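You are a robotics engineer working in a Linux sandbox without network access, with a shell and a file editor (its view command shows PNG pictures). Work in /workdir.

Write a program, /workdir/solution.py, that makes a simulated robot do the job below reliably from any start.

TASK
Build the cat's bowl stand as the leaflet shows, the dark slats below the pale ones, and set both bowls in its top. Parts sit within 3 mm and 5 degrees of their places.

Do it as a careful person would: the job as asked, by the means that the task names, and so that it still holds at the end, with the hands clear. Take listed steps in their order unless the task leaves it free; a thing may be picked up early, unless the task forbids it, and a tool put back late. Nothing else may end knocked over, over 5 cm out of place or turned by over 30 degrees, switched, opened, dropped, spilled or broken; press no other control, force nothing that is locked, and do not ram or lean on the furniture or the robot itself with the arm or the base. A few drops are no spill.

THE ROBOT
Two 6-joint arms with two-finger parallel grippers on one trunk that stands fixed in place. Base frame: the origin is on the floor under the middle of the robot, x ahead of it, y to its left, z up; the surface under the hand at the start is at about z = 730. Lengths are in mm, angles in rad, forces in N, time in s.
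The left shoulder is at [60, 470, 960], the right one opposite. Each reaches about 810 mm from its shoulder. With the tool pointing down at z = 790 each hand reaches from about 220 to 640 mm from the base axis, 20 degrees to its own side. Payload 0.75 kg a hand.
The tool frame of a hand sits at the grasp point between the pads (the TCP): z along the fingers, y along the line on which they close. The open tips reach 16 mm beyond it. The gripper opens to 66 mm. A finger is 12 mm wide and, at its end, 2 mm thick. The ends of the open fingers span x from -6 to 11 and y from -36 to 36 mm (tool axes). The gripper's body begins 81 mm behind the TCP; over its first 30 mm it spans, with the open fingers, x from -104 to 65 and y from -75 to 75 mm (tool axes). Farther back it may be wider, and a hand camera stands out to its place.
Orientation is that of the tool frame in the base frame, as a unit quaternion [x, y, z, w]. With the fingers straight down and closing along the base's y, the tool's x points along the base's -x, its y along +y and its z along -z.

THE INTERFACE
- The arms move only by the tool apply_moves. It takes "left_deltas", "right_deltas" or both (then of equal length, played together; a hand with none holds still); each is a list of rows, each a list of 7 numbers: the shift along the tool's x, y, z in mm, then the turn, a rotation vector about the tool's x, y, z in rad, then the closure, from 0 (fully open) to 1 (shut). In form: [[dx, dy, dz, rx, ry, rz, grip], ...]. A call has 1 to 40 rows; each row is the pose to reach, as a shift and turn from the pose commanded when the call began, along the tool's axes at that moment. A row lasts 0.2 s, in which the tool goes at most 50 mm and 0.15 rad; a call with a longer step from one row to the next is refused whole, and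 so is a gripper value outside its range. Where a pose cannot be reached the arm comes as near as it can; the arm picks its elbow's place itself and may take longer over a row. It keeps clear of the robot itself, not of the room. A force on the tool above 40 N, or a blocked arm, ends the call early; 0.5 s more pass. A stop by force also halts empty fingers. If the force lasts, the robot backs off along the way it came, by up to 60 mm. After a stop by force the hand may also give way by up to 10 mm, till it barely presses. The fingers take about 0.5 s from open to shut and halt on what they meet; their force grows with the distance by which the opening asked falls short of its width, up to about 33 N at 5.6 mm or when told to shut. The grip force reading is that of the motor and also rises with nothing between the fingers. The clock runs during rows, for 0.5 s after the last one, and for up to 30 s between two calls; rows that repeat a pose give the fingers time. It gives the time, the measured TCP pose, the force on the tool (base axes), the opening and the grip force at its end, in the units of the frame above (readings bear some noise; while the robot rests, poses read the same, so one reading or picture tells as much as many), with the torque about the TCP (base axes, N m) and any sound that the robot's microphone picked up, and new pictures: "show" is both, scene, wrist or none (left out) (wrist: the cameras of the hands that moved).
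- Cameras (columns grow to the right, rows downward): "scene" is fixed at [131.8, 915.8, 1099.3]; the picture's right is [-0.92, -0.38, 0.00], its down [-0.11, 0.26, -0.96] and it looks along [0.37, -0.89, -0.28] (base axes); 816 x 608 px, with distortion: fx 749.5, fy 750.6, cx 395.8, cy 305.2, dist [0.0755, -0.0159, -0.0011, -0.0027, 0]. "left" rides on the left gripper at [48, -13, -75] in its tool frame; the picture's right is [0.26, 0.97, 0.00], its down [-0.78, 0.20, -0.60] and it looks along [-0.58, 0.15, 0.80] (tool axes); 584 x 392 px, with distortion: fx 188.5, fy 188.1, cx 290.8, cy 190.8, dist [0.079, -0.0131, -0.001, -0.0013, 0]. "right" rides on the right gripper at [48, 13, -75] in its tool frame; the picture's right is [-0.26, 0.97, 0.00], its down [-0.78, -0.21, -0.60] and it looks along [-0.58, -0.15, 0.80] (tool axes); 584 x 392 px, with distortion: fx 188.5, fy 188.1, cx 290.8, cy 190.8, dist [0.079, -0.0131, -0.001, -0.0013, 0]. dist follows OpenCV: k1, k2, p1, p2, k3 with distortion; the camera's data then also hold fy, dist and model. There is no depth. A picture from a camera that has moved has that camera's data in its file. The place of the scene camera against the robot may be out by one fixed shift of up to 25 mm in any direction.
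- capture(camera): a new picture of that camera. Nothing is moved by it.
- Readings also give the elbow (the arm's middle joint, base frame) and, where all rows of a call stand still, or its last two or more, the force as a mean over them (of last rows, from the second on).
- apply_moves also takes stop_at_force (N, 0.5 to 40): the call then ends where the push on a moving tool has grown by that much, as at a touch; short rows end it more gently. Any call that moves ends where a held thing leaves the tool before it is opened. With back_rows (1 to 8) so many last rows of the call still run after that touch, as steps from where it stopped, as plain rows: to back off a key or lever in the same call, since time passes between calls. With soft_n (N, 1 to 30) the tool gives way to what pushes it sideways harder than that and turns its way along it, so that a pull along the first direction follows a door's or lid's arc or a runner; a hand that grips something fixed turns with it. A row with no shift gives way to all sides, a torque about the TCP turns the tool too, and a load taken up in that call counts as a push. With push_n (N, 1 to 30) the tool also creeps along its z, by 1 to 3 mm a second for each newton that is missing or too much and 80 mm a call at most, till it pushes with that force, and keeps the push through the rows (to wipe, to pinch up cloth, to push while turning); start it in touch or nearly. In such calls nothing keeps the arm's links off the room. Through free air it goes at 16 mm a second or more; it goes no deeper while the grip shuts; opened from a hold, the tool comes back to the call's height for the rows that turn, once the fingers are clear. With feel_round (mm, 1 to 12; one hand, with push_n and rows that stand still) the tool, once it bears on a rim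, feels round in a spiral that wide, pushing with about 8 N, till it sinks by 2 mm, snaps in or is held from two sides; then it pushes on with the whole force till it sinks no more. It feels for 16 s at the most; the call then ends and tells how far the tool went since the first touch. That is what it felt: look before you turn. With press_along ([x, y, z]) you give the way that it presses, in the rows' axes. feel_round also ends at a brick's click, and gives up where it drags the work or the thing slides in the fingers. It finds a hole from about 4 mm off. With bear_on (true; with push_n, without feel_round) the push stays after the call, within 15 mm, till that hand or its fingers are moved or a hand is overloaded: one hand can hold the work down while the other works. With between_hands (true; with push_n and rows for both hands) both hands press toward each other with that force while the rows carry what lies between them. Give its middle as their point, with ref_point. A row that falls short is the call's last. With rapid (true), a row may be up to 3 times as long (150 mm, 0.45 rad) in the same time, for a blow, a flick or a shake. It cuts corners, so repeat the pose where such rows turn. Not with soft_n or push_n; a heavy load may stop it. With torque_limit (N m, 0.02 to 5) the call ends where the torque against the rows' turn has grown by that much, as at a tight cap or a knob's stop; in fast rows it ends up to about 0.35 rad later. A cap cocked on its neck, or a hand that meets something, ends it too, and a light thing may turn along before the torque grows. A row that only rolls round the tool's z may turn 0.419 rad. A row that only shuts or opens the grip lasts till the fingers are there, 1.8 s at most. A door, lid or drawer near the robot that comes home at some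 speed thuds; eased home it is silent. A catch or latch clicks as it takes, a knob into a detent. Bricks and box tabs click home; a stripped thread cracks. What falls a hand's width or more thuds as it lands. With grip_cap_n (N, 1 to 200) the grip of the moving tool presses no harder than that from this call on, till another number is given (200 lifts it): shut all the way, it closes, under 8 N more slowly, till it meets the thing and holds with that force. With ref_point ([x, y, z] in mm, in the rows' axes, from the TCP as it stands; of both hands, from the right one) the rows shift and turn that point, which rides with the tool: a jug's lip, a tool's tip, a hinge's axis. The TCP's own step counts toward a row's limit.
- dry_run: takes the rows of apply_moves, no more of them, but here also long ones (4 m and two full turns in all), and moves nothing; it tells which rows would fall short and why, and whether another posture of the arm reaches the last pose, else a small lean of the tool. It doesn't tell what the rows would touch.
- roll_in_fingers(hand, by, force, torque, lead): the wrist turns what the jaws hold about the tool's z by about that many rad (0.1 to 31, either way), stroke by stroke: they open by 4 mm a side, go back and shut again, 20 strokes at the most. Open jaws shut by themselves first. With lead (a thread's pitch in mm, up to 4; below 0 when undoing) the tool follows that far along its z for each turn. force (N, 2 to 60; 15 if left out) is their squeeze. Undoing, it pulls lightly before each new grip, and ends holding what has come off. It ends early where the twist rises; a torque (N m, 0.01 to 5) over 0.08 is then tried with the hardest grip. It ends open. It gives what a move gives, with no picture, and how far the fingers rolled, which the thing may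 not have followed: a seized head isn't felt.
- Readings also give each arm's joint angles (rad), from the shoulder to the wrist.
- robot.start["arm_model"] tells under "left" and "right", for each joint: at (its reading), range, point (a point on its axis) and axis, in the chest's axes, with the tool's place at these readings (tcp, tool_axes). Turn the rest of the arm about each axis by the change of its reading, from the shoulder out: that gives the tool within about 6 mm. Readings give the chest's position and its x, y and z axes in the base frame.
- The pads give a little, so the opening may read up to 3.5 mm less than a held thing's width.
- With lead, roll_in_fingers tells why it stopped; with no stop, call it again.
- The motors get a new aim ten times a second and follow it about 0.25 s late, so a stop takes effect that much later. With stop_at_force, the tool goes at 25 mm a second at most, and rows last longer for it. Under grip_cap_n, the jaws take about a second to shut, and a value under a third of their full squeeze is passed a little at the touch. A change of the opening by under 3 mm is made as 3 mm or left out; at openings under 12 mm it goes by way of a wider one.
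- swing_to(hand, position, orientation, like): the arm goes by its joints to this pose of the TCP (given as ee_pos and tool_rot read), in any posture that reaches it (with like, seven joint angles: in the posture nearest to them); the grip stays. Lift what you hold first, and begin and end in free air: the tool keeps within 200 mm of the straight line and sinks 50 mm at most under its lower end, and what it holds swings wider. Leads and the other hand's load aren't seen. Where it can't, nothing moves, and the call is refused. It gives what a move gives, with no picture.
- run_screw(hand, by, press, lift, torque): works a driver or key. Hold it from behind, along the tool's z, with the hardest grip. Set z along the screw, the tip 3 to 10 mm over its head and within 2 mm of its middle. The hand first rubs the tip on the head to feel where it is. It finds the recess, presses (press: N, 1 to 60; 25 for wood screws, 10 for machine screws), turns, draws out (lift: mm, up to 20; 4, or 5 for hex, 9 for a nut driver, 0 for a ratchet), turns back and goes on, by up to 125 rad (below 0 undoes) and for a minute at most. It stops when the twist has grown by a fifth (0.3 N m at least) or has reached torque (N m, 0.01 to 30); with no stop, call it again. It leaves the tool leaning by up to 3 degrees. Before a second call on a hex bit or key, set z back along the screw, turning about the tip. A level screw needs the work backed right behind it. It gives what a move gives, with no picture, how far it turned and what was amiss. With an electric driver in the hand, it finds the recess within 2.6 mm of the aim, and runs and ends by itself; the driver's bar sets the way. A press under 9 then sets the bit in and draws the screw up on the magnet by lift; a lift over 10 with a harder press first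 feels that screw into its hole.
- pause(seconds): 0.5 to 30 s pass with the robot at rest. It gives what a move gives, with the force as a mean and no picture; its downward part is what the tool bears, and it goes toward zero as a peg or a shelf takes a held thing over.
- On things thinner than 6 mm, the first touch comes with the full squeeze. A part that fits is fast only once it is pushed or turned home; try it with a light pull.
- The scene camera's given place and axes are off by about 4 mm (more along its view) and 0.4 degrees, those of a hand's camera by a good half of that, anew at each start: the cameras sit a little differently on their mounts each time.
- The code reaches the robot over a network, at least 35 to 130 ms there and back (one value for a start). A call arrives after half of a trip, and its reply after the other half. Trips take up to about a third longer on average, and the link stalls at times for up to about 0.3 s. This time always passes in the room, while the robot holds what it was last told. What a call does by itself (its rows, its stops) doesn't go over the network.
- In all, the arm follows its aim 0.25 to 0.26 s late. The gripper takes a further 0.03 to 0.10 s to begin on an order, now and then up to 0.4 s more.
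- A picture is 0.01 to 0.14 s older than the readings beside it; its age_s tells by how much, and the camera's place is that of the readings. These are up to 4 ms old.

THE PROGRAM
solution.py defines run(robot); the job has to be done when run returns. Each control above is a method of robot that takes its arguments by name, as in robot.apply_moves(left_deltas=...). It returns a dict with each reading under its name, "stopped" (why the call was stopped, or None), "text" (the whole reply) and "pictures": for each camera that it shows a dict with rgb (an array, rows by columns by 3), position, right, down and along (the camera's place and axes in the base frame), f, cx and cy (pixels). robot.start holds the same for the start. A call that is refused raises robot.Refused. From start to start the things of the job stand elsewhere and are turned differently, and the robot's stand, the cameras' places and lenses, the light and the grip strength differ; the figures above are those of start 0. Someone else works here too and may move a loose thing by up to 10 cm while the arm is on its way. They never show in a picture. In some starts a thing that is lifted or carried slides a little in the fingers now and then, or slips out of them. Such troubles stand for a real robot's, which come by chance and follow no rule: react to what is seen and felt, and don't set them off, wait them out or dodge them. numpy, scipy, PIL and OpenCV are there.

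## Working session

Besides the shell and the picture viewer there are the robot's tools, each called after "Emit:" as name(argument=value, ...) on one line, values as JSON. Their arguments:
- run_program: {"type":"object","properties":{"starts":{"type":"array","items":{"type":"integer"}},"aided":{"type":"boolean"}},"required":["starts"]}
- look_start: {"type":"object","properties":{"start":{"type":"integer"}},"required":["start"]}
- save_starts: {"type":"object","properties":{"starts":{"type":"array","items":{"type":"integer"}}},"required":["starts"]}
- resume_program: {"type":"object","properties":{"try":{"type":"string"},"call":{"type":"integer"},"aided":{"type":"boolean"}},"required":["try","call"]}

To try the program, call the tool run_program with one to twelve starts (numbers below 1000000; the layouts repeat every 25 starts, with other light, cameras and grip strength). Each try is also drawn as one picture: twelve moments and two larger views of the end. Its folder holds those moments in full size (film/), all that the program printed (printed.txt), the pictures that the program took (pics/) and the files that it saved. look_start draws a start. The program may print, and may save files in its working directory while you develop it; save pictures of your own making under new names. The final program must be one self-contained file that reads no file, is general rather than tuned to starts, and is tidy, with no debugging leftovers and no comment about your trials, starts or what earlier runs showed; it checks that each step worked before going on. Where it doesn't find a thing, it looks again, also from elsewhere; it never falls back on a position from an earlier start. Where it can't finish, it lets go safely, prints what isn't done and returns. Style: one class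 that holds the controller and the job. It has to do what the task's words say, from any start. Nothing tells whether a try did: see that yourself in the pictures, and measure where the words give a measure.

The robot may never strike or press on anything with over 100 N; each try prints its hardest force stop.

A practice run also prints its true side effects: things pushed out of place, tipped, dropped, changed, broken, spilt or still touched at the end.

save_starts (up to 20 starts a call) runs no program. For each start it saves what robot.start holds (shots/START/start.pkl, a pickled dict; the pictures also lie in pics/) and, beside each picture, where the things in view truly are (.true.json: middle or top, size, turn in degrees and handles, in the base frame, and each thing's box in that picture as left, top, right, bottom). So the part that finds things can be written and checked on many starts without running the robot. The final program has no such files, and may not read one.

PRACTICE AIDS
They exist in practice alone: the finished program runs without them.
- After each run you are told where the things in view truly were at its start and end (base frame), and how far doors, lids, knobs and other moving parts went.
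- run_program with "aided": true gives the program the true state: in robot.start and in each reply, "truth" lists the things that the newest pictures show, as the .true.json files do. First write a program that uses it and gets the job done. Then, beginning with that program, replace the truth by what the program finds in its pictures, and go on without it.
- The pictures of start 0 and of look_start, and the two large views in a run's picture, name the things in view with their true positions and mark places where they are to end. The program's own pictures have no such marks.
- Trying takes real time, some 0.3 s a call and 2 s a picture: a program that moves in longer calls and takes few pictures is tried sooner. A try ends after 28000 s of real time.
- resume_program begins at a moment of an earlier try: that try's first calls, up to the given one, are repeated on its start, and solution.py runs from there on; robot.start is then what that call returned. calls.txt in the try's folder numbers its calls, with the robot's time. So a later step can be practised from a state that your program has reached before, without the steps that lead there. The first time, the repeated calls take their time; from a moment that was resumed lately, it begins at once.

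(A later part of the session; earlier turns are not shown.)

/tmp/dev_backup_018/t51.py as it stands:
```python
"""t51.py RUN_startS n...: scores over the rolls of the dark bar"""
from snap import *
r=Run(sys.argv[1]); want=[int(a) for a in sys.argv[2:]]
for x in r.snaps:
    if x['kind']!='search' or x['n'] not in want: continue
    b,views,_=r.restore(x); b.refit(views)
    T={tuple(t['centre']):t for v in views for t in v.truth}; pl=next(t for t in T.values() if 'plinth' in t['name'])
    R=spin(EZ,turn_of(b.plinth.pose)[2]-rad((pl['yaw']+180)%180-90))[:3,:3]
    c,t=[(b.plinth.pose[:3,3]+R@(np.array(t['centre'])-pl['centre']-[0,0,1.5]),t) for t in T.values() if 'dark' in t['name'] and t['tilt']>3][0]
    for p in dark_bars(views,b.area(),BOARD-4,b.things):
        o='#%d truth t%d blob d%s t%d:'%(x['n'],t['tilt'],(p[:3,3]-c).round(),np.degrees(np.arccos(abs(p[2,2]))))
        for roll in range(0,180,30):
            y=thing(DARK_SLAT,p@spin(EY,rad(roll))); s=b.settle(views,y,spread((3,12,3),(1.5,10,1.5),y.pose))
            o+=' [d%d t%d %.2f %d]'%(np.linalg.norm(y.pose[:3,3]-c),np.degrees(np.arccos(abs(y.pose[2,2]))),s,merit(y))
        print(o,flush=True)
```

```bash
cd /workdir/dev; sed -n 330,754p vis.py
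```

```text
    return slope


def belief(items, doubt):
    """What is known of some views or bodies before a fit: they are where they now stand, within a covariance."""
    return Record(items=items, poses=np.array([item.pose for item in items]), doubt=doubt)


def fit(views, bodies, beliefs, blockers=(), ties=(), reaches=(6, 3, 2)):
    """Move the items of the beliefs until the bodies' edges lie on the pictures' edges.

    A tie (view, body, pose, covariance) draws a body to a pose in that view's frame. Leaves in each belief
    the doubt that is left, and in each body its support: per view, the points tried and those that agree.
    """
    loose = [item for known in beliefs for item in known.items]
    slot = {id(item): slice(6 * k, 6 * k + 6) for k, item in enumerate(loose)}
    firmness = block_diag(np.zeros((0, 0)), *[np.linalg.inv(known.doubt) for known in beliefs])
    blockers = list(bodies) + [b for b in blockers if not among(b, bodies)]
    for reach in reaches:
        pairs = [(view, body, edge_points(view, body, blockers)) for view in views for body in bodies]
        pairs = [(view, body, find_steps(view, body, found, reach)) for view, body, found in pairs if len(found.at)]
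        for view, body, found in pairs:
            found.weight = np.where(crowded(found), 0.2, 1.0) * np.minimum(found.size / 5, 1) * \
                np.where(found.rim | (body.shape.bevel == 0), 1.0, 0.4)
        for width in np.maximum(reach * np.array([0.6, 0.45, 0.3, 0.22, 0.22]), 0.5):
            normal = firmness.copy()
            pull = firmness @ np.ravel([gap(place, item.pose) for known in beliefs
                                        for place, item in zip(known.poses, known.items)])

            def add(parts, weight, error):
                parts = [(slot[id(item)], slope) for item, slope in parts if id(item) in slot]
                for rows, slope in parts:
                    weighted = slope.T * weight if weight.ndim == 1 else slope.T @ weight
                    pull[rows] += weighted @ error
                    for columns, other in parts:
                        normal[rows, columns] += weighted @ other

            for view, body, held, doubt in ties:
                back = np.kron(np.eye(2), view.pose[:3, :3].T)
                lever = leverage(body.pose[:3, 3] - view.pose[:3, 3])
                error = gap(held, inverse(view.pose) @ body.pose)
                add([(body, back), (view, -back @ lever)], np.linalg.inv(doubt), error)
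            for view, body, found in pairs:
                world = carry(body.pose, found.points)
                moved = np.sum((pixels(view, world + np.vstack([np.zeros(3), 0.01 * np.eye(3)])[:, None]) - found.at)
                               * found.across, -1) / found.zoom
                slope = np.clip((moved[1:] - moved[0]).T / 0.01, -20, 20)
                errors = found.offset - moved[0][:, None]
                belief = found.strength * np.exp(-0.5 * (errors / width) ** 2)
                total = belief.sum(1)
                found.error = (belief * errors).sum(1) / np.maximum(total, 1e-9)
                found.agree = total / (total + 0.25)
                found.slopes = [(body, np.hstack([slope, np.cross(world - body.pose[:3, 3], slope)])),
                                (view, -np.hstack([slope, np.cross(world - view.pose[:3, 3], slope)]))]
                # The points of one edge share an error, so together they count for no more than that allows.
                weight, line = found.weight * found.agree / width ** 2, body.shape.lines[found.row]
                shared = (0.25 ** 2 + (found.scale * (0.22 + 0.2 * body.shape.bevel)) ** 2) / found.zoom ** 2
                add(found.slopes, weight / (1 + np.bincount(line, weight * shared)[line]), found.error)
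            step = np.linalg.solve(normal, pull)
            for item in loose:
                item.pose = nudge(item.pose, step[slot[id(item)]])
    for body in bodies:
        body.support = np.zeros((len(views), 2))
    for view, body, found in pairs:
        agreed = found.weight @ np.minimum(found.agree / 0.65, 1)
        body.support[[view is other for other in views]] = found.weight.sum(), agreed
    left = np.linalg.inv(normal)
    for known in beliefs:
        rows = slice(slot[id(known.items[0])].start, slot[id(known.items[-1])].stop)
        known.left = left[rows, rows]


# ---------------------------------------------------------------- searching

def edge_distances(view):
    """For 16 ways from bright to dark, each pixel's distance to the nearest such edge."""
    if view.distances is None:
        smooth = np.sqrt(cv2.GaussianBlur(view.rgb, (0, 0), 0.8) + 10) * 16
        dx, dy = (cv2.Sobel(smooth, cv2.CV_32F, *order) for order in ((1, 0), (0, 1)))
        edge = (cv2.Canny(dx.astype(np.int16), dy.astype(np.int16), 30, 55, L2gradient=True) > 0) & (view.free > 0)
        way = np.arctan2(-dy.sum(2), -dx.sum(2)) * 8 / np.pi
        clear = [~(edge & (np.abs((way - k + 8) % 16 - 8) < 1)) for k in range(16)]
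        far = np.array([cv2.distanceTransform(mask.astype(np.uint8), cv2.DIST_L2, 3) for mask in clear])
        view.distances = (4 * np.minimum(far, 63.75)).astype(np.uint8)
    return view.distances


def match(view, local, points, outward, signed, width):
    """How near points lie to the picture's edges, for many poses (local: body in camera).

    outward is a step from each point along its edge, with the face on its left in the
    picture. Returns a closeness from 0 to 1 and whether the point is in the picture.
    """
    distances = edge_distances(view)
    local = local.astype(np.float32)
    at = project(view, carry(local, points.astype(np.float32)))
    way = project(view, carry(local, (points + outward).astype(np.float32))) - at
    bins = np.round(np.arctan2(-way[..., 0], way[..., 1]) * 8 / np.pi).astype(int) % 16
    u = np.clip(at[..., 0] + 0.5, 0, view.free.shape[1] - 1).astype(int)
    v = np.clip(at[..., 1] + 0.5, 0, view.free.shape[0] - 1).astype(int)
    distance = np.minimum(distances[bins, v, u], np.where(signed, 255, distances[bins ^ 8, v, u]))
    seen = view.free[v, u] > 0
    return seen / (1 + (distance / np.float32(4 * width)) ** 2), seen


def template(view, body, blockers=(), most=160):
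    """The body's visible edge points, as match takes them."""
    found = edge_points(view, body, blockers)
    rows = np.unique(np.linspace(0, len(found.at) - 1, min(most, len(found.at))).astype(int))
    points, ends = found.points[rows], body.shape.edges[found.row[rows]]
    along = 0.5 * unit(ends[:, 1] - ends[:, 0])
    way = pixels(view, carry(body.pose, points + along)) - found.at[rows]
    along *= np.sign(np.sum(way[:, ::-1] * (1, -1) * found.across[rows], 1))[:, None]
    return points, along, found.lit[rows] & (body.shape.kind == 'pale')


def anneal(score, covariance, widths, count=600):
    """The step with the best score(steps, width), by sampling ever nearer to the best ones."""
    random = np.random.default_rng(0)
    information = np.linalg.pinv(covariance)
    best = random.multivariate_normal(np.zeros(len(covariance)), covariance, count, method='eigh')
    best[0] = 0
    for width in widths:
        scatter = np.cov(best.T) * 0.4 + covariance * 1e-4
        steps = np.vstack([best, best[random.integers(len(best), size=count)] +
                           random.multivariate_normal(np.zeros(len(covariance)), scatter, count, method='eigh')])
        scores = score(steps, width) - 0.5 * np.einsum('ni,ij,nj->n', steps, information, steps)
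        best = steps[np.argsort(-scores)[:count // 15]]
    return best[0]


def aim(view, bodies, covariance, widths=(8, 6, 5, 4, 3, 2.5, 2, 1.5)):
    """Roughly find the pose of a view, near where it is believed to be, from known bodies."""
    parts = [(body, template(view, body, bodies, 120)) for body in bodies]
    points = np.vstack([carry(body.pose, part[0]) for body, part in parts])
    along = np.vstack([part[1] @ body.pose[:3, :3].T for body, part in parts])
    signed = np.concatenate([part[2] for _, part in parts])

    def score(steps, width):
        near, seen = match(view, inverse(nudge(view.pose, steps) @ view.mount), points, along, signed, width)
        return np.sum(near + 0.35 * ~seen, 1)

    if len(points):
        view.pose = nudge(view.pose, anneal(score, covariance, widths))


def unexplained(view, bodies):
    """The view without the edges of the bodies that are known."""
    covered = np.zeros(view.free.shape, np.uint8)
    for body in bodies:
        u, v = np.round(edge_points(view, body, bodies, 2.0).at).astype(int).T
        covered[v, u] = 1
    rest = Record(**vars(view))
    rest.free, rest.distances = view.free * (cv2.dilate(covered, np.ones((4, 4), np.uint8)) == 0), None
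    return rest


def edge_volume(views, xs, ys, heights, signed, width):
    """For 16 ways across a level edge, how clearly (0 to 255) the views show one at each point of a grid."""
    grid = np.stack(np.meshgrid(xs, ys, [0], indexing='ij'), -1).reshape(-1, 3)
    near, seen = np.zeros((16, len(heights), len(grid)), np.float32), np.zeros((len(heights), len(grid)), np.float32)
    for view in views:
        distances = edge_distances(view)
        distances = distances if signed else np.minimum(distances, np.roll(distances, 8, 0))
        for layer, height in enumerate(heights):
            at = pixels(view, grid + height * EZ)
            rows = np.flatnonzero(sample(view.free, at) > 0.99)
            dx, dy = (pixels(view, grid[rows] + height * EZ + way) - at[rows] for way in (EX, EY))
            u, v = np.round(at[rows]).astype(int).T
            sharp = np.minimum(np.sqrt(np.abs(dx[:, 0] * dy[:, 1] - dx[:, 1] * dy[:, 0])), 1)
            for k in range(16):
                way = np.cos(k * np.pi / 8) * dx + np.sin(k * np.pi / 8) * dy
                bins = np.round(np.arctan2(way[:, 0], -way[:, 1]) * 8 / np.pi).astype(int) % 16
                near[k, layer, rows] += sharp / (1 + (distances[bins, v, u] / (4 * width)) ** 2)
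            seen[layer, rows] += sharp
    near *= 255 / (seen + 0.2)
    return near.astype(np.uint16).reshape(16, len(heights), len(xs), len(ys))


def upper_outline(shape, attitude, most=48):
    """Points round the face that looks up, and for each of them the way (0 to 15) across its edge."""
    edges = carry(attitude, shape.edges)
    up = edges[:, 2:, 2].max(1)
    a, b, first, second = np.swapaxes(edges[up > up.max() - 0.01], 0, 1)
    along = (b - a) * np.sign(np.sum(np.cross(b - a, EZ) * (first + second), 1, keepdims=True))
    ways = np.round(np.arctan2(along[:, 1], along[:, 0]) * 8 / np.pi).astype(int) % 16
    rows = np.unique(np.linspace(0, 2 * len(a) - 1, most).astype(int))
    return (a[rows // 2] + (b - a)[rows // 2] * (0.25 + 0.5 * (rows % 2))[:, None]), ways[rows // 2]


def sweep(views, shape, heights, area, turns, count, cell=2.5, width=2.0):
    """The likeliest poses, best first, of a shape in one of these turns whose upper face lies within these heights."""
    xs, ys = np.arange(*area[0], cell), np.arange(*area[1], cell)
    pad = int(np.linalg.norm(shape.bounds[1]) / cell) + 2
    volume = np.pad(edge_volume(views, xs, ys, heights, shape.kind == 'pale', width), [(0, 0)] * 2 + [(pad, pad)] * 2)
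    best, best_turn, best_height = np.zeros((3, len(xs), len(ys)), np.float32)
    for index, attitude in enumerate(turns):
        points, ways = upper_outline(shape, attitude)
        lowest = points[:, 2].min()
        layers = np.abs((points[:, 2:] - lowest) - (heights - heights[0])).argmin(1)
        sunk = min(np.searchsorted(heights - heights[0], lowest - carry(attitude, shape.points)[:, 2].min() - 10),
                   len(heights) - layers.max() - 1)
        layers += sunk
        total = np.zeros((len(heights) - layers.max(), len(xs), len(ys)), np.uint16)
        for (i, j), layer, way in zip(np.round(points[:, :2] / cell).astype(int) + pad, layers, ways):
            total += volume[way, layer:layer + len(total), i:i + len(xs), j:j + len(ys)]
        score = total.max(0) / np.float32(len(points))
        better = score > best
        best[better], best_turn[better] = score[better], index
        best_height[better] = heights[total[:, better].argmax(0) + sunk] - lowest
    peaks = np.argwhere(best >= cv2.dilate(best, np.ones((9, 9), np.uint8)))
    peaks = peaks[np.argsort(-best[tuple(peaks.T)])[:count]]
    return [pose([xs[i], ys[j], best_height[i, j]]) @ turns[int(best_turn[i, j])] for i, j in peaks]


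def seek(views, body, covariance, blockers=(), widths=(5, 4, 3, 2.5, 2, 1.5), count=400):
    """Roughly move a body, within the covariance, to where the views show its edges."""
    parts = [(view, template(view, body, blockers, 90)) for view in views]

    def score(steps, width):
        poses, total = nudge(body.pose, steps), np.zeros(len(steps))
        for view, part in parts:
            if len(part[0]):
                near, seen = match(view, inverse(view.pose @ view.mount) @ poses, *part, width)
                total += np.sum(near + 0.35 * ~seen, 1)
        return total

    body.pose = nudge(body.pose, anneal(score, covariance, widths, count))


def best_views(views, body, count, blockers=()):
    """The views that show most of the body."""
    shown = np.array([len(edge_points(view, body, blockers).at) for view in views])
    return [views[k] for k in np.argsort(-shown)[:count] if shown[k] > 0.15 * shown.max()]


def face_colour(views, body, blockers=()):
    """The median colour of a slab's upper face."""
    local = np.stack(np.meshgrid(*[np.linspace(-0.6, 0.6, 5)] * 3), -1).reshape(-1, 3)
    up = np.argmax(np.abs(body.pose[2, :3]))
    local[:, up] = np.sign(body.pose[2, up])
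    points, colours = carry(body.pose, local * body.shape.bounds[1]), [np.zeros((1, 3))]
    for view in views:
        at = pixels(view, points)
        hidden = blocked((view.pose @ view.mount)[:3, 3], points, [b for b in blockers if b is not body] + view.robot)
        colours.append(sample(view.rgb, at)[(sample(view.free, at) > 0.99) & ~hidden])
    return np.median(np.vstack(colours), 0)


def tinted(view, kind):
    """Where the picture has the colour of the legs' orange wood, or of the slats' dark wood."""
    red, green, blue = np.log(cv2.GaussianBlur(view.rgb, (0, 0), 0.7) + 8).transpose(2, 0, 1)
    tests = (red - green - 0.2, green - blue - 0.2) if kind == 'orange' else \
        (2 * (red - green - 0.09), 2 * (red - 2 * green + blue + 0.04), 0.5 - red + green)
    return np.prod(np.clip(np.array(tests) / 0.1, 0, 1), 0).astype(np.float32)


def silhouettes(view):
    """The view with nothing in it but the outlines of dark wood."""
    plain = Record(**vars(view))
    plain.rgb, plain.distances = np.dstack([200 * cv2.medianBlur(tinted(view, 'dark'), 5)] * 3), None
    return plain


def carve(views, kind, area, floor, blockers, cell):
    """A grid of points, and how well the views agree that something unknown of this kind's colour fills each."""
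    low = np.array([area[0][0], area[1][0], floor + 1])
    size = (np.array([area[0][1], area[1][1], floor + 125]) - low) // cell
    grid = (np.stack(np.indices(size.astype(int)), -1) * cell + low).astype(np.float32)
    sights = []
    for view in views:
        at = np.array([pixels(view, layer) for layer in grid], np.float32)
        free = sample(view.free, at) > 0.99
        sights.append((view, free, sample(tinted(view, kind), at) * free))
    maybe = sum(vote for _, _, vote in sights) > 1.2
    maybe[maybe] = headroom(relief(blockers, 0, 0), pose(), grid[maybe][:, None]) > 0
    alike = [body for body in blockers if body.shape.kind == kind]
    for body in alike:
        maybe[maybe] = ~inside(grid[maybe], body, 6)
    votes, seen = np.zeros((2,) + maybe.shape, np.float32)
    for view, free, vote in sights:
        eye = (view.pose @ view.mount)[:3, 3]
        telling, hidden = ~blocked(eye, grid[maybe], alike, -2), blocked(eye, grid[maybe], blockers + view.robot)
        votes[maybe] += telling * vote[maybe]
        seen[maybe] += telling * np.where(hidden, vote[maybe], free[maybe])
    return grid, np.clip((votes / (seen + 0.3) - 0.45) / 0.35, 0, 1) * (votes > 1.2)


def dark_bars(views, area, floor, blockers):
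    """The pose, if any, of the largest thing of a slat's length that the views agree to be of dark wood."""
    grid, filled = carve(views, 'dark', area, floor, blockers, 4.0)
    blobs = label(maximum_filter(filled > 0.5, 3))[0] * (filled > 0.5)
    sizes = np.bincount(blobs.ravel(), minlength=2)[1:]
    for k in np.argsort(-sizes)[:np.sum(sizes > max(300, 0.3 * sizes.max()))]:
        points = grid[blobs == k + 1]
        along, across, _ = np.linalg.svd(points - points.mean(0), full_matrices=False)[2]
        ends = np.percentile((points - points.mean(0)) @ along, (1, 99))
        if 200 < np.ptp(ends) < 290:
            axes = np.column_stack([np.cross(along, across), along, across])
            return [pose(points.mean(0) + ends.mean() * along, axes)]
    return []


def orange_rods(views, area, floor, count, blockers, cell=5.0):
    """Poses, with z along the rod, where the views agree on something orange of a leg's size."""
    grid, filled = carve(views, 'orange', area, floor, blockers, cell)
    tilts = [(0, 0), *product((50, 64, 77), range(0, 360, 15)), *product([90], range(0, 180, 15))]
    turns = np.array([spin(EZ, rad(heading)) @ spin(EY, rad(tilt)) for tilt, heading in tilts])
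    core = [(*at, z) for z in range(-28, 29, 14) for at in circle(9, count=6)] + [(0, 0, -40), (0, 0, 40)] * 3
    shell = [(*at, z) for z in (-25, 0, 25) for at in circle(26, count=6)] + [(0, 0, -58), (0, 0, 58)] * 2
    core, shell = carry(turns, np.array(core)), carry(turns, np.array(shell))

    def share(centre, points):
        cells = np.round((centre + points - grid[0, 0, 0]) / cell).astype(int)
        within = ((cells >= 0) & (cells < filled.shape)).all(-1)
        return (filled[tuple(np.moveaxis(cells * within[..., None], -1, 0))] * within).mean(-1)

    rods = []
    for _ in range(count):
        dense = uniform_filter(filled, 3)
        centres = grid[dense > max(0.75 * dense.max(), 0.25)]
        centres = centres[::len(centres) // 1200 + 1]
        if len(centres):
            score = np.array([share(centre, core) - 0.5 * share(centre, shell) for centre in centres])
            i, k = np.unravel_index(np.argmax(score), score.shape)
            rods.append(shifted(turns[k], centres[i]))
            local = carry(inverse(rods[-1]), grid)
            filled[(np.hypot(local[..., 0], local[..., 1]) < 24) & (np.abs(local[..., 2]) < 52)] = 0
    return rods


def agreement(body):
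    """The share of the body's visible edges that the last fit found in the pictures."""
    tried, agreed = body.support.sum(0)
    return agreed / (tried + 3)


def merit(body):
    """How much the pictures spoke for the body's pose in the last fit."""
    tried, agreed = body.support.sum(0)
    return agreed - 0.5 * tried


# ---------------------------------------------------------------- the gripper
# Sections of a finger: z, then its span in x and (outward from the pad) in y.

FINGER = np.array([(16, -3, 10, 0, 3), (-42, -19, 22, 5, 21), (-49, -21, 30, 6, 25), (-56, -23, 31, 7, 28),
                   (-61, -17, 23, 7, 27), (-81, -17, 23, 7, 27)], float)


def fingertip_shape(opening):
    """The outlines of both fingertips, as the hand's own camera sees them."""
    outline = np.array([(-8.65, 1.9, -4), (-1.65, 0.1, 16), (8.65, 0.1, 16), (11.95, 21.7, -14)]) + opening / 2 * EY
    edges = [(a, b, -EZ, EZ) for line in (outline, outline * (1, -1, 1)) for a, b in zip(line, line[1:])]
    return make_shape('fingertips', 'plain', [np.zeros((2, 3))], [edges])


def mask_fingers(view, opening, margin=2.0):
    """Mark the pixels that the hand's own fingers may cover as not free."""
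    height, width = view.free.shape
    matrix = np.array([[view.f[0], 0, view.centre[0]], [0, view.f[1], view.centre[1]], [0, 0, 1]])
    grid = np.stack(np.meshgrid(np.arange(0, width + 8, 8.0), np.arange(0, height + 8, 8.0)), -1)
    rays = cv2.undistortPoints(grid.reshape(-1, 1, 2), matrix, view.dist).reshape(grid.shape).astype(np.float32)
    rays = sample(rays, np.stack(np.meshgrid(np.arange(width), np.arange(height)), -1) / 8)
    canvas = np.ones((1000, 1000), np.float32)
    for side in (-1, 1):
        for pair in zip(FINGER, FINGER[1:]):
            corners = np.array([(x, side * (opening / 2 + y), z + margin * (z > 0))
                                for z, x0, x1, y0, y1 in pair
                                for x in (x0 - margin, x1 + margin) for y in (y0 - margin, y1 + margin)])
            local = carry(inverse(view.mount), corners)
            flat = local[:, :2] / np.maximum(local[:, 2:], 4) * 200 + 500
            cv2.fillConvexPoly(canvas, cv2.convexHull(np.round(flat).astype(np.int32)), 0)
    view.free *= sample(canvas, rays * 200 + 500) > 0.99


# Rail, the box on one side, the hand camera on the other, and the housing up to the wrist.
PALM = solid(((-28, 34), (-75, 75), (-111, -81)), ((-104, -28), (-28, 28), (-140, -81)),
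             ((34, 65), (-27, 27), (-100, -66)), ((-32, 42), (-45, 45), (-225, -111)))
LINK = solid(((-45, 45), (-45, 45), (-30, 330)))
COLUMN = solid(((-90, 90), (-90, 90), (-300, 20)))


def hand_points(opening):
    """Points all over the hand, in the tool's frame."""
    points = [PALM.points]
    for z in np.concatenate([np.arange(16, -12, -4), np.arange(-12, -81, -7)]):
        x0, x1, y0, y1 = (np.interp(-z, -FINGER[:, 0], FINGER[:, k]) for k in range(1, 5))
        xs, ys = (np.linspace(low, high, int((high - low) / 9) + 2) for low, high in ((x0, x1), (y0, y1)))
        points += [[(x, side * (opening / 2 + y), z)] for side, x, y in product((-1, 1), xs, ys)]
    return np.vstack(points)


def finger_shape(opening):
    """Both fingers as stacks of boxes."""
    boxes = []
    cuts = np.array([16, 8, 0, -12, -26, -42, -81])
    for high, low in zip(cuts, cuts[1:]):
        x0, x1, y0, y1 = (np.interp(-max(low + 2, -56), -FINGER[:, 0], FINGER[:, k]) for k in range(1, 5))
        boxes += [((x0, x1), sorted(side * (opening / 2 + np.array([y0 / 2, y1]))), (low, high)) for side in (-1, 1)]
    return solid(*boxes)


# ---------------------------------------------------------------- room to move
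# A relief holds, for each square millimetre of the bench, the height of what stands there.

RELIEF_CORNER, RELIEF_SIZE = np.array([0, -800]), (1000, 1700)


def relief(things, ground, margin):
    """The things drawn over the ground's relief, all widened by the margin."""
    heights = np.zeros(RELIEF_SIZE, np.float32)
    hulls = [carry(item.pose, hull) for item in things for hull in item.shape.hulls]
    for hull in sorted(hulls, key=lambda hull: hull[:, 2].max()):
        outline = cv2.convexHull(np.round(16 * (hull[:, :2] - RELIEF_CORNER))[:, ::-1].astype(np.int32))
        cv2.fillConvexPoly(heights, outline, hull[:, 2].max(), cv2.LINE_8, 4)
    kernel = cv2.getStructuringElement(cv2.MORPH_ELLIPSE if margin < 6 else cv2.MORPH_RECT, (2 * margin + 1,) * 2)
    return cv2.dilate(np.maximum(heights, ground), kernel)


def headroom(heights, poses, points):
    """For each pose, how far the lowest of its points stays above the relief."""
    world = carry(poses.astype(np.float32), points.astype(np.float32))
    i, j = (np.clip(world[..., k] - RELIEF_CORNER[k] + 0.5, 0, RELIEF_SIZE[k] - 1).astype(int) for k in (0, 1))
    return (world[..., 2] - heights[i, j]).min(-1)
```

```bash
cd /workdir/dev; cat job.py plan.py
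```

```text
WIDEST = 66.0
BOARD = 742.0  # the job's board lies on the bench
PLINTH_HEIGHT = BOARD + 23
PALE_WOOD = np.array([245, 230, 203])
# What each hand looks at first: x and y from the plinth (y to its own side), heading, distance.
SCAN = [(0, 50, -15, 360), (0, 110, -70, 270), (-120, 90, -10, 270), (-200, 120, 0, 270), (-160, 300, 0, 270),
        (-50, 280, 0, 270), (60, 280, 0, 280), (-50, 400, 60, 280), (-70, 200, -90, 280),
        (-240, 260, -90, 290), (-160, 380, -90, 290)]
SHORTEST_SPAN, LONGEST_SPAN = 270.0, 596.0  # from shoulder to wrist
STRETCH = 3.0  # how much of its reserve in reach a hand may use for a part that it already holds
SLACK = 13.0  # how much wider than a part the fingers open to pass it
NUDGE = 1.8  # from how far off the middle of its hole a bowl is nudged back
MEETING = np.array([390.0, 0.0, 930.0])  # where one hand passes a part to the other
STOPOVER = 5.0  # what it costs, beside awkward poses, to set a part down on its way
TURNING = [0, 1, 3, 4, 5, 6]  # the robot lists seven joints, of which these turn
# How far the errors of an arm's readings may go: joint zeros (rad), the shoulder's place (mm),
# and the camera's place on the hand (mm, rad).
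ARM_ERRORS = np.array([0.015, 0.008, 0.01] + [0.04] * 3 + [12.0] * 3 + [0.4, 0.4, 0.7] + [0.004] * 3)


class Trouble(Exception):
    """A step did not work as it should."""


class StandBuilder:
    """Builds the cat's bowl stand: sees, plans and moves."""

    def __init__(self, robot):
        self.robot = robot
        self.arms = {name: self.make_arm(name, side) for name, side in (('left', 1), ('right', -1))}
        self.read(robot.start)
        self.scene_pose = camera_pose(robot.start['pictures']['scene'])
        self.plinth, self.rack = thing(PLINTH, pose()), thing(RACK, pose())
        self.steps = seats_on(self.plinth)
        self.seats = [seat for step in self.steps for seat in step]
        self.site = self.ground = self.last = self.dropped_at = None
        self.things, self.rounds, self.replans, self.stale = [], 0, 0, False
        self.balance = {name: np.ones(3, np.float32) for name in ('scene', *self.arms)}

    # ------------------------------------------------------------ the arms and their errors

    def make_arm(self, name, side):
        start = self.robot.start
        model = start['arm_model'][name]
        points = np.array(model['point'])
        arm = Record(name=name, side=side, shoulder=points[1] + start['chest position'],
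                     upper=np.linalg.norm(points[3] - points[1]), fore=np.linalg.norm(points[5] - points[3]),
                     tool=np.linalg.norm(model['tcp'] - points[5]),
                     errors=np.zeros(len(ARM_ERRORS)), doubt=np.diag(ARM_ERRORS ** 2),
                     trim=np.zeros((2, 6)), command=None, in_step=False, grip=0.0, held=None,
                     bias=np.eye(4), lens=None, shunned=np.zeros((0, 4, 4)))
        arm.mount = inverse(self.reading(start, name)) @ camera_pose(start['pictures'][name])
        q = joints_for(arm, self.reading(start, name))[0]
        axes = jacobian(arm, q)[3:].T
        arm.signs = np.sign(np.sum(axes * np.array(model['axis'])[TURNING], 1))
        arm.zeros = q - arm.signs * np.array(model['at'])[TURNING]
        arm.limits = np.sort(arm.signs * np.array(model['range'])[TURNING].T + arm.zeros, 0) + \
            np.outer([1, -1], [0.1, 0.04, 0.1, 1.2, 0.1, 0.15])
        return arm

    @staticmethod
    def reading(reply, name):
        return pose(reply[name + '_ee_pos'], Rotation.from_quat(reply[name + '_tool_rot']).as_matrix())

    def read(self, reply):
        for name, arm in self.arms.items():
            arm.q = joints_for(arm, self.reading(reply, name))[0]
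            if arm.held is not None:
                arm.held.pose = self.seen_tool(arm) @ arm.in_hand
            arm.opening = reply[name + '_opening']
        return reply

    @staticmethod
    def true_tool(arm, q=None, errors=None):
        """Where the tool truly is at these motor angles."""
        q, errors = arm.q if q is None else q, arm.errors if errors is None else errors
        return shifted(tool_pose(arm, q + errors[..., :6]), errors[..., 6:9])

    def seen_tool(self, arm):
        """Where the tool is, given the last picture from about here."""
        return inverse(arm.bias) @ self.true_tool(arm)

    @staticmethod
    def true_mount(arm, errors=None):
        return nudge(np.eye(4), (arm.errors if errors is None else errors)[..., 9:]) @ arm.mount

    @staticmethod
    def motor_angles(arm, tool):
        """The motor angles that truly bring the tool to these poses, and the wrist's span."""
        q, span = joints_for(arm, shifted(tool, -arm.errors[6:9]), least_bend=0.25)
        return q - arm.errors[:6], span

    def reachable(self, arm, tool, stretch=0.0):
        """Whether the hand gets to these poses with some reserve, which stretch (mm) uses up."""
        q, span = self.motor_angles(arm, tool)
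        within = (q > arm.limits[0] - stretch / 200) & (q < arm.limits[1] + stretch / 200)
        within = within.all(-1) & (span > SHORTEST_SPAN - 10 * stretch) & (span < LONGEST_SPAN + stretch)
        return within & (np.abs(q[..., 4] - 1.125) < 0.825 + stretch / 50)

    def links(self, arm, q=None):
        """The arm's links, as things that hide and hinder."""
        q = arm.q if q is None else q
        frames, tool = shifted(link_poses(arm, q + arm.errors[:6]), arm.errors[6:9]), self.true_tool(arm, q)
        return [thing(PALM, tool), thing(finger_shape(arm.opening), tool), thing(LINK, frames[2]),
                thing(LINK, frames[1]), thing(COLUMN, frames[0])]

    def expect(self, views):
        """Put one hand's views where the arm's known errors place them; returns that belief."""
        arm, slopes = views[0].arm, []
        probes = arm.errors + 0.01 * np.diag(ARM_ERRORS)
        for view in views:
            view.pose, view.mount = self.true_tool(arm, view.q), self.true_mount(arm)
            moved = self.true_tool(arm, view.q, probes) @ self.true_mount(arm, probes) @ inverse(view.mount)
            slopes.append(gap(moved, view.pose).T / (0.01 * ARM_ERRORS))
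        slope = np.vstack(slopes)
        known = belief(views, slope @ arm.doubt @ slope.T + np.kron(np.eye(len(views)), spread(0.45, 0.12)))
        known.slope = slope
        return known

    def learn(self, known):
        """Update an arm's errors from where its pictures turned out to be taken; the rest is its bias there."""
        arm, last = known.items[0].arm, known.items[-1]
        gain = arm.doubt @ known.slope.T @ np.linalg.inv(known.doubt)
        arm.errors = arm.errors + gain @ gap(np.array([view.pose for view in known.items]), known.poses).ravel()
        arm.doubt = arm.doubt - gain @ (known.doubt - known.left) @ gain.T + np.diag((0.01 * ARM_ERRORS) ** 2)
        arm.bias = self.true_tool(arm, last.q) @ inverse(last.pose)

    # ------------------------------------------------------------ moving

    @staticmethod
    def lag(arm, q):
        """How far the joints rest from their command after moving up and after moving down."""
        reach = arm.upper * np.sin(q[1]) + arm.fore * np.sin(q[1] + q[2])
        levers = -jacobian(arm, q)[2]
        sag = np.array([0, 0.052 * reach - 5.2, 6.5, 0.055 * levers[3], 0.02 * levers[4], 0])
        sag[1:3] += np.array([0.02, 0.04]) * (levers[1] - reach)
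        friction = np.array([2.4, 0.03 * reach, 7.0, 3.5, 3.7, 2.8])
        return np.array([sag - friction, sag + friction]) / 1000 + arm.trim

    def send(self, arm, commands):
        """Command these joint angles, one row each."""
        poses = []
        for tool in tool_pose(arm, np.array(commands)):
            last = poses[-1] if poses else arm.command
            step = gap(tool, last)
            pieces = int(max(np.linalg.norm(step[:3]) / 48, np.linalg.norm(step[3:]) / 0.14)) + 1
            poses += [nudge(last, step * (k + 1) / pieces) for k in range(pieces)]
        for first in range(0, len(poses), 40):
            steps = inverse(arm.command) @ np.array(poses[first:first + 40])
            rows = np.column_stack([steps[:, :3, 3], turn_of(steps), np.full(len(steps), arm.grip)])
            reply = self.read(self.robot.apply_moves(**{arm.name + '_deltas': rows.tolist()}))
            arm.command = poses[first + len(rows) - 1]
            if reply['stopped'] or 'out of reach' in reply['text']:
                arm.command, arm.in_step = tool_pose(arm, arm.q - self.lag(arm, arm.q).mean(0)), False
                raise Trouble(f'the {arm.name} hand was stopped: {reply["stopped"] or "out of reach"}')

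    def follow(self, arm, path, free=True):
        """Take the joints through these angles, leading each by its sag and friction; in free air, learn those."""
        command, last = joints_for(arm, arm.command)[0], arm.q
        up, down = self.lag(arm, last)
        slack = np.clip((last - command - up) / np.maximum(down - up, 1e-3), 0, 1)
        commands, still = [], np.ones(6, bool)
        for q in path:
            slack = np.clip(slack - (q - last) / 0.001, 0, 1)
            still &= np.abs(q - arm.q) < 2e-4
            up, down = self.lag(arm, q)
            commands.append(np.where(still, command, q - up - slack * (down - up)))
            last = q
        self.send(arm, commands)
        if free:
            miss = np.clip(arm.q - last, -0.012, 0.012) * ~still
            arm.trim += 0.45 * miss * np.array([(slack == 0) + 0.5 * (slack == 1), (slack == 1) + 0.5 * (slack == 0)])

    def relax(self, arm):
        """Stop pushing, without moving."""
        self.send(arm, [arm.q - self.lag(arm, arm.q).mean(0)])

    def line(self, arm, goal, pace, start=None):
        """Joint angles along the straight way to a tool pose, at about pace mm a row."""
        start = self.true_tool(arm) if start is None else start
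        step = gap(goal, start)
        rows = int(max(np.linalg.norm(step[:3]), 200 * np.linalg.norm(step[3:])) / pace) + 2
        share = np.sin(np.linspace(0, np.pi / 2, rows + 1)) ** 2
        path = np.unwrap(self.motor_angles(arm, nudge(start, np.outer(share, step)))[0], axis=0)
        return np.clip(path, arm.limits[0] - 0.05, arm.limits[1] + 0.05)

    def lower(self, arm, goal, way=EZ, free=True):
        """Line up with the goal at once, then go straight in, against the way."""
        over = shifted(goal, 0.9 * (gap(self.true_tool(arm), goal)[:3] @ way) * way)
        self.follow(arm, np.vstack([self.line(arm, over, 12)[1:], self.line(arm, goal, 7, over)[1:]]), free)

    def withdraw(self, arm, shift):
        self.follow(arm, self.line(arm, shifted(self.true_tool(arm), shift), 12)[1:], free=False)

    def swing(self, arm, q):
        """Go to these joint angles, in free air; this also makes the commanded pose known."""
        command = tool_pose(arm, q - self.lag(arm, q).mean(0))
        self.read(self.robot.swing_to(hand=arm.name, position=command[:3, 3].tolist(),
                                      orientation=Rotation.from_matrix(command[:3, :3]).as_quat().tolist(),
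                                      like=np.insert((q - arm.zeros) * arm.signs, 2, 0).tolist()))
        arm.command, arm.in_step = command, True

    def arc(self, arm, start, goal):
        """Joint angles of a smooth move by the joints."""
        tools = tool_pose(arm, np.linspace(start, goal, 12))
        steps = gap(tools[1:], tools[:-1])
        rows = int((np.linalg.norm(steps.reshape(-1, 2, 3), axis=2) / (28, 0.09)).max(1).sum()) + 2
        share = np.linspace(0, 1, rows + 1)[1:]
        return start + np.outer(share - 0.6 * np.sin(2 * np.pi * share) / (2 * np.pi), goal - start)

    def set_grip(self, arm, opening):
        arm.grip = float(np.clip(1 - opening / WIDEST, 0, 1))
        self.send(arm, [joints_for(arm, arm.command)[0]])

    def other(self, arm):
        return next(other for other in self.arms.values() if other is not arm)

    def heights(self, arm, margin):
        """The relief that this arm has to keep clear of; a parked hand is high above its ways."""
        hands = [] if self.parked(self.other(arm)) else self.links(self.other(arm))[:2]
        return relief([item for item in self.things if item is not arm.held] + hands, self.ground, margin)

    @staticmethod
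    def bulk(arm):
        """Points on the hand and on what it holds."""
        held = [] if arm.held is None else [carry(arm.in_hand, arm.held.shape.points)]
        return np.vstack([hand_points(arm.opening)] + held)

    def travel(self, arm, goal):
        """Go straight up till clear of all that may stand about, across by the joints, and straight down."""
        heights, bulk, arm.bias = np.maximum(self.heights(arm, 12), BOARD + 85), self.bulk(arm), np.eye(4)
        ends = np.array([self.true_tool(arm), goal])
        lifts = np.clip(18 - headroom(heights, ends, bulk), 0, 160)
        for extra in range(0, 200, 25):
            up, down = (self.line(arm, shifted(end, (lift + extra) * EZ), 16, end) for end, lift in zip(ends, lifts))
            across = self.arc(arm, up[-1], down[-1])
            if headroom(heights, self.true_tool(arm, across), bulk).min() > 12:
                break
        else:
            raise Trouble(f'there is no clear way for the {arm.name} hand')
        if not arm.in_step:
            self.follow(arm, up, free=False)
            self.swing(arm, up[-1])
            up = up[-1:]
        self.follow(arm, np.vstack([up[1:], across, down[-2::-1]]))

    @staticmethod
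    def home(arm):
        return tool_at(arm.shoulder + (270, -70 * arm.side, 40))

    def parked(self, arm):
        return np.linalg.norm(gap(self.true_tool(arm), self.home(arm))[:3]) < 40

    def park(self, arm):
        if not self.parked(arm):
            self.travel(arm, self.home(arm))

    def park_both(self):
        for arm in self.arms.values():
            self.park(arm)

# ---------------------------------------------------------------- grasps and seats

PINCH = np.array([3.5, 0, 10])  # where the pads press, in the tool's frame
VIEW_EDGE = 52.0  # how far along the tool's x a hand camera sees what the hand holds


def pinches(points, headings, leans, roll=0):
    """Tool poses for all these pinch points (x runs along the heading), headings and leans, in degrees."""
    tools = pose(points)[:, None] @ spin(EX, rad(roll)) @ tool_at((0, 0, 0), 0.0, rad(leans)) @ pose(-PINCH)
    return (spin(EZ, rad(headings))[:, None, None] @ tools).reshape(-1, 4, 4)


def edge_pinches(places):
    """Tool poses that pinch a slab edge to edge, at these places along it."""
    level = spin(EY, np.pi / 2) @ pinches([(x, 0, 1.5) for x in places], [90, 270], range(-32, 33, 8))
    return np.concatenate([level @ pose(PINCH) @ spin(EX, roll) @ pose(-PINCH) for roll in rad([-11, 0, 11])])


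def handle(shape, grasps, width, twins, reach=np.inf, sight=6.0):
    """Tell a shape its grasps, the fingers' gap, and the turns that leave it alike.

    A grasp costs more as it lies off the shape's middle, by 1 at the reach, and as more of the shape lies
    behind the hand camera's view, by the worth of its sight.
    """
    pinch = carry(grasps, PINCH[None])[:, 0]
    unseen = np.mean(carry(inverse(grasps), shape.points)[..., 0] > VIEW_EDGE, 1)
    shape.grasps, shape.width, shape.twins, shape.edge_grasps = grasps, width, np.array(twins), None
    shape.grasp_cost = np.sum((pinch / reach) ** 2, 1) + sight * (unseen - unseen.min()) + \
        0.3 * (np.sum(pinch * grasps[:, :3, 2], 1) > 0)


HALF_TURNS = [np.eye(4), *spin(np.eye(3), np.pi)]
SLAT_GRASPS = pinches([(x, 0, z) for x in range(-110, 111, 10) for z in (1, 8)], [90, 270], range(-60, 61, 5))
handle(LEG, pinches([(x, 0, z) for x in (-9.5, -5, 0, 5, 9.5) for z in (-27, -18, -7, 7, 18, 27)], [0, 90, 180, 270],
                    np.arange(-180, 180, 7.5)), 28.0, [np.eye(4), spin(unit([1, 1, 0]), np.pi)], (7, 7, 26))
handle(DARK_SLAT, SLAT_GRASPS, 8.0, HALF_TURNS, (90, 90, 9))
handle(PALE_SLAT, SLAT_GRASPS, 8.0, HALF_TURNS, (90, 90, 9))
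handle(PANEL, pinches([(x, 0, z) for x in range(-20, 21, 10) for z in (10, 20)], [90, 270], range(-60, 61, 5)),
       8.0, HALF_TURNS, (25, 25, 22))
handle(TOP, pinches([(-0.7, 0, -2)], [0, 180], range(-45, 46, 3)), 29.0, HALF_TURNS, sight=0)
# The outer finger slants from the bowl's flange to its wall; in any other grasp the bowl would swing.
handle(BOWL, np.concatenate([pinches([(0, 47.2 * side, -8.0)], range(0, 360, 15), range(-30, 26, 5), -32 * side)
                             for side in (-1, 1)]), 9.0, spin(EZ, rad(np.arange(0, 360, 15))))

# A slab that has fallen flat can only be taken by its edges; the panel near an end, to leave room for the other hand.
DARK_SLAT.edge_grasps = PALE_SLAT.edge_grasps = edge_pinches(range(-115, 116, 23))
PANEL.edge_grasps = edge_pinches((-32, 32))
# The ways to set the ends of the shut fingers on a point.
TAPS = tool_at((0, 0, 0), rad(np.arange(0, 360, 15))[:, None], rad(np.arange(0, 50, 5))).reshape(-1, 4, 4) @ \
    pose([-PINCH[0], 0, -16])


def touches(middle, way, depth=9.0, slope=0.25):
    """Tool poses in which the shut fingers reach into a bowl and touch its wall, along the way from its middle."""
    sections = np.linspace(*FINGER[:2], 120)
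    corners = np.array([(x, y, z) for z, x0, x1, _, half in sections for x, y in product((x0, x1), (-half, half))])
    tools = shifted(TAPS, -depth * EZ)
    points = carry(tools, corners)
    wall = np.where(points[..., 2] < 0, BOWL_MOUTH + slope * points[..., 2], 1e3)
    strokes = np.sqrt(wall ** 2 - (points @ np.cross(EZ, way)) ** 2) - points @ way
    return shifted(tools, middle + np.outer(strokes.min(1) + 0.5, way))


def squared(in_hand):
    """The nearest pose of a flat-faced part that lies flat between the pads."""
    across = in_hand[:3, :3] @ np.round(in_hand[1, :3])
    flat = pose(PINCH, turn(np.cross(across, EY))) @ pose(-PINCH) @ in_hand
    return shifted(flat, -flat[1, 3] * EY)


def slips(tool, in_hand):
    """Where a held part would be after sliding down or tipping between the pads."""
    down = -unit(tool[2, :3] * (1, 0, 1))
    return [tool @ pose(PINCH + slide * down) @ spin(EY, rad(tip)) @ pose(-PINCH) @ in_hand
            for slide, tip in ((12, 0), (24, 0), (34, 0), (4, 18), (4, -18))]


def spot(name, shape, base, at, yaw=0, entry=0.0, drop=0.0, attitude=np.eye(4)):
    """A place for a part on a base. The part meets its holes entry mm above it, and may be let go drop mm early."""
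    return Record(name=name, shape=shape, base=base, local=pose(at) @ spin(EZ, rad(yaw)) @ attitude, entry=entry,
                  drop=drop, part=None)


def seats_on(plinth):
    """The leaflet's steps in their order; in each, the far seats come first."""
    rows, ends = (('far', 1), ('near', -1)), (('right', -1), ('left', 1))
    return [[spot(f'{row} {end} leg', LEG, plinth, (60 * x, 140 * y, 42), 180 * (y > 0) + 90 * (x != y), 15)
             for row, x in rows for end, y in ends],
            [spot(f'{row} dark slat', DARK_SLAT, plinth, (60 * x, 0, 26), 0, 64, 48) for row, x in rows],
            [spot(f'{row} pale slat', PALE_SLAT, plinth, (60 * x, 0, 58), 0, 32, 20) for row, x in rows],
            [spot(f'{end} end panel', PANEL, plinth, (0, 140 * y, 41.5), 90, 64, 30) for end, y in ends],
            [spot('top', TOP, plinth, (0, 0, 82), 0, 15)],
            [spot(f'{end} bowl', BOWL, plinth, (0, 66 * y, 91), 0, 40, 30) for end, y in ends]]


def stops_on(rack, shape):
    """Where a part can stand on the rack, to be taken again by another grasp or by the other hand."""
    if shape is LEG:
        return [spot('rack', LEG, rack, (*at, 40), yaw, 15) for at in RACK_HOLES for yaw in (0, 90, 180, 270)] + \
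            [spot('rack', LEG, rack, (0, y, 22), attitude=spin(EX, np.pi / 2) @ spin(EZ, roll))
             for y in (-72, 0, 72) for roll in rad([0, 90, 180, 270])]
    height = 8 - shape.bounds[0, 2]
    return [spot('rack', shape, rack, (0, y, height)) for y in (-72, -36, 0, 36, 72) if shape is not TOP]


def where(place):
    return place.base.pose @ place.local


def misfit(part, place):
    """How far each of the part's corners is from where the place wants it."""
    corners = box_points(part.shape.bounds)
    return carry(part.pose, corners) - carry(where(place), corners)


def entered(part, place):
    return misfit(part, place)[:, 2].max() < place.entry - 3.5


def align(part, target):
    """Of the part's poses that look alike, take the one nearest to the target."""
    twins = part.pose @ part.shape.twins
    part.pose = twins[np.argmin(np.linalg.norm(gap(twins, target)[:, 3:], axis=1))]
```

```bash
cd /workdir/dev; cat snap.py drop.py; export OMP_NUM_THREADS=1 OPENBLAS_NUM_THREADS=1; (python t51.py 018_start53 > /tmp/a.txt & python t51.py 018_start81 > /tmp/b.txt; wait); cat /tmp/a.txt /tmp/b.txt
```

```text
from t9 import *
import glob
exec(open('/workdir/dev/tracer.py').read())
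SH={s.name:s for s,_ in KIT}
class Run:
    def __init__(s,name):
        s.d=glob.glob('/workdir/runs/'+name)[0]; s.R=Replay(s.d); s.snaps=[]
        with open(s.d+'/snaps.pkl','rb') as f:
            while True:
                try: s.snaps.append(pickle.load(f))
                except EOFError: break
    def at(s,n): return next(x for x in s.snaps if x['n']==n)
    def restore(s,x,cls=None):
        b=(cls or Dev)(s.R); b.snap=lambda *a:None; b.save=False; b.out='/tmp'
        for n,p,seat in x['things']:
            o={'plinth':b.plinth,'rack':b.rack}.get(n) or thing(SH[n],p); o.pose=p; b.things.append(o)
            if seat: o.seat=next(t for t in b.seats if t.name==seat); o.seat.part=o
        b.site,b.scene_pose,b.balance=x['site'],x['scene_pose'],x['balance']; b.set_ground(BOARD)
        for n,a in x['arms'].items():
            vars(b.arms[n]).update(copy.deepcopy(a)); b.arms[n].held=None if a['held'] is None else b.things[a['held']]
        for o in b.things: o.support=np.zeros((1,2))
        for a in b.arms.values():
            if hasattr(a,'given_mount'): a.mount=nudge(a.given_mount,a.errors[9:]); a.errors=np.r_[a.errors[:9],np.zeros(6)]; a.doubt[9:]=0; a.doubt[:,9:]=0; a.doubt[9:,9:]=np.diag(ARM_ERRORS[9:]**2)/4
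        views=[]
        for n,name,arms in x['views']:
            for k,(q,o) in arms.items(): b.arms[k].q,b.arms[k].opening=q,o
            s.R.n=n-1; views.append(b.picture(name))
        if x['goal']: g=x['goal']; b.goal=Record(name=g[0],base=b.plinth if g[1]=='plinth' else b.rack,local=g[2],entry=g[3])
        return b,views,b.things[x['part'] or 0]

NUDGE=0.9
class Dev(Dev):
    """Fault injection: opens the fingers in mid-air to test the recovery from a drop."""
    def __init__(s,robot):
        super().__init__(robot)
        s.rng=np.random.default_rng(int(re.search(r'start(\d+)',os.getcwd()).group(1))+SEED)
        counts={'leg':4,'dark slat':3,'pale slat':3,'end panel':3,'top':1,'bowl':2}
        s.victims={n:s.rng.integers(counts[n]) for n in s.rng.choice(list(counts),DROPS,replace=False,p=WEIGHTS)}; s.fuse=None; s.seen={}
        say('VICTIMS',s.victims)
        plain=robot.apply_moves
        def apply_moves(**k):
            (key,rows),=k.items(); arm=s.arms[key.split('_')[0]]
            if s.fuse is None or not arm.held or len(rows)<2: return plain(**k)
            if s.fuse>=len(rows):
                s.fuse-=len(rows); return plain(**k)
            rows=[list(r) for r in rows[:s.fuse+2]]
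            for r in rows[s.fuse:]: r[6]=max(1-(arm.opening+(30 if arm.held.shape is LEG else 14))/WIDEST,0)
            s.fuse=None; plain(**{key:rows}); r=dict(plain(**{key:[[0,0,0,0,0,0,1.0]]}))
            s.p('DROPPED',arm.held.shape.name,'at',np.round(r[arm.name+'_ee_pos']),'opening',r[arm.name+'_opening'])
            r['stopped']='injected drop'; return r
        robot.apply_moves=apply_moves
    def close_on(s,move,way):
        ok=super().close_on(move,way); n=move.part.shape.name
        if ok and not hasattr(move,'meeting'):
            if s.seen.get(n,0)==s.victims.get(n): s.fuse=int(s.rng.integers(3,22))
            s.seen[n]=s.seen.get(n,0)+1
        return ok
    def insert(s,*a):
        s.fuse=None; return super().insert(*a)
import re
SEED=0; DROPS=3; WEIGHTS=[.2,.17,.17,.18,.13,.15]
#424 truth t90 blob [-1.  1. 12.]: [d1 t83 0.89 > d2 t86 0.77] [d1 t83 0.89 > d2 t86 0.77] [d1 t82 0.89 > d2 t86 0.77]
#517 truth t90 blob [-4.  0. 12.]: [d0 t83 0.86 > d1 t87 0.72] [d0 t83 0.86 > d1 t87 0.71] [d0 t82 0.86 > d1 t86 0.71]
#561 truth t90 blob [-9.  1. 16.]: [d1 t81 0.82 > d0 t87 0.80] [d1 t83 0.78 > d0 t87 0.81] [d1 t83 0.78 > d0 t87 0.81]
#607 truth t90 blob [ 1. -2.  9.]: [d0 t80 0.88 > d1 t85 0.82] [d0 t82 0.89 > d1 t86 0.80] [d0 t81 0.89 > d1 t86 0.80]
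#653 truth t90 blob [-3.  0. 11.]: [d1 t80 0.90 > d1 t85 0.81] [d1 t82 0.90 > d1 t86 0.82] [d1 t82 0.90 > d1 t86 0.81]
#717 truth t90 blob [-10.  -1.  20.]: [d0 t83 0.84 > d0 t81 0.68] [d0 t83 0.84 > d0 t81 0.68] [d0 t83 0.84 > d0 t81 0.67]
#238 truth t90 blob [-10.   1.  25.]: [d1 t85 0.84 > d1 t81 0.83] [d1 t85 0.84 > d1 t81 0.83] [d1 t85 0.84 > d1 t81 0.83]
#344 truth t90 blob [ 0. -0. 12.]: [d1 t82 0.88 > d1 t84 0.86] [d1 t84 0.88 > d1 t84 0.85] [d1 t84 0.87 > d1 t84 0.85]
#390 truth t90 blob [-3. -0. 13.]: [d1 t83 0.87 > d0 t85 0.90] [d1 t87 0.86 > d0 t85 0.89] [d1 t87 0.86 > d0 t85 0.89]
#456 truth t90 blob [-8. -0. 16.]: [d1 t87 0.88 > d0 t86 0.89] [d1 t88 0.84 > d0 t86 0.90] [d1 t88 0.84 > d0 t86 0.89]
#522 truth t90 blob [ 0. -1.  9.]: [d1 t84 0.88 > d1 t85 0.85] [d1 t84 0.88 > d1 t85 0.85] [d1 t84 0.89 > d1 t85 0.85]
#591 truth t90 blob [-3. -3. 13.]: [d0 t82 0.85 > d2 t82 0.86] [d0 t83 0.85 > d2 t82 0.86] [d1 t85 0.84 > d2 t83 0.87]
#635 truth t90 blob [-10.   1.  21.]: [d0 t84 0.82 > d2 t81 0.88] [d0 t84 0.79 > d2 t80 0.87] [d0 t84 0.82 > d1 t87 0.84]
```

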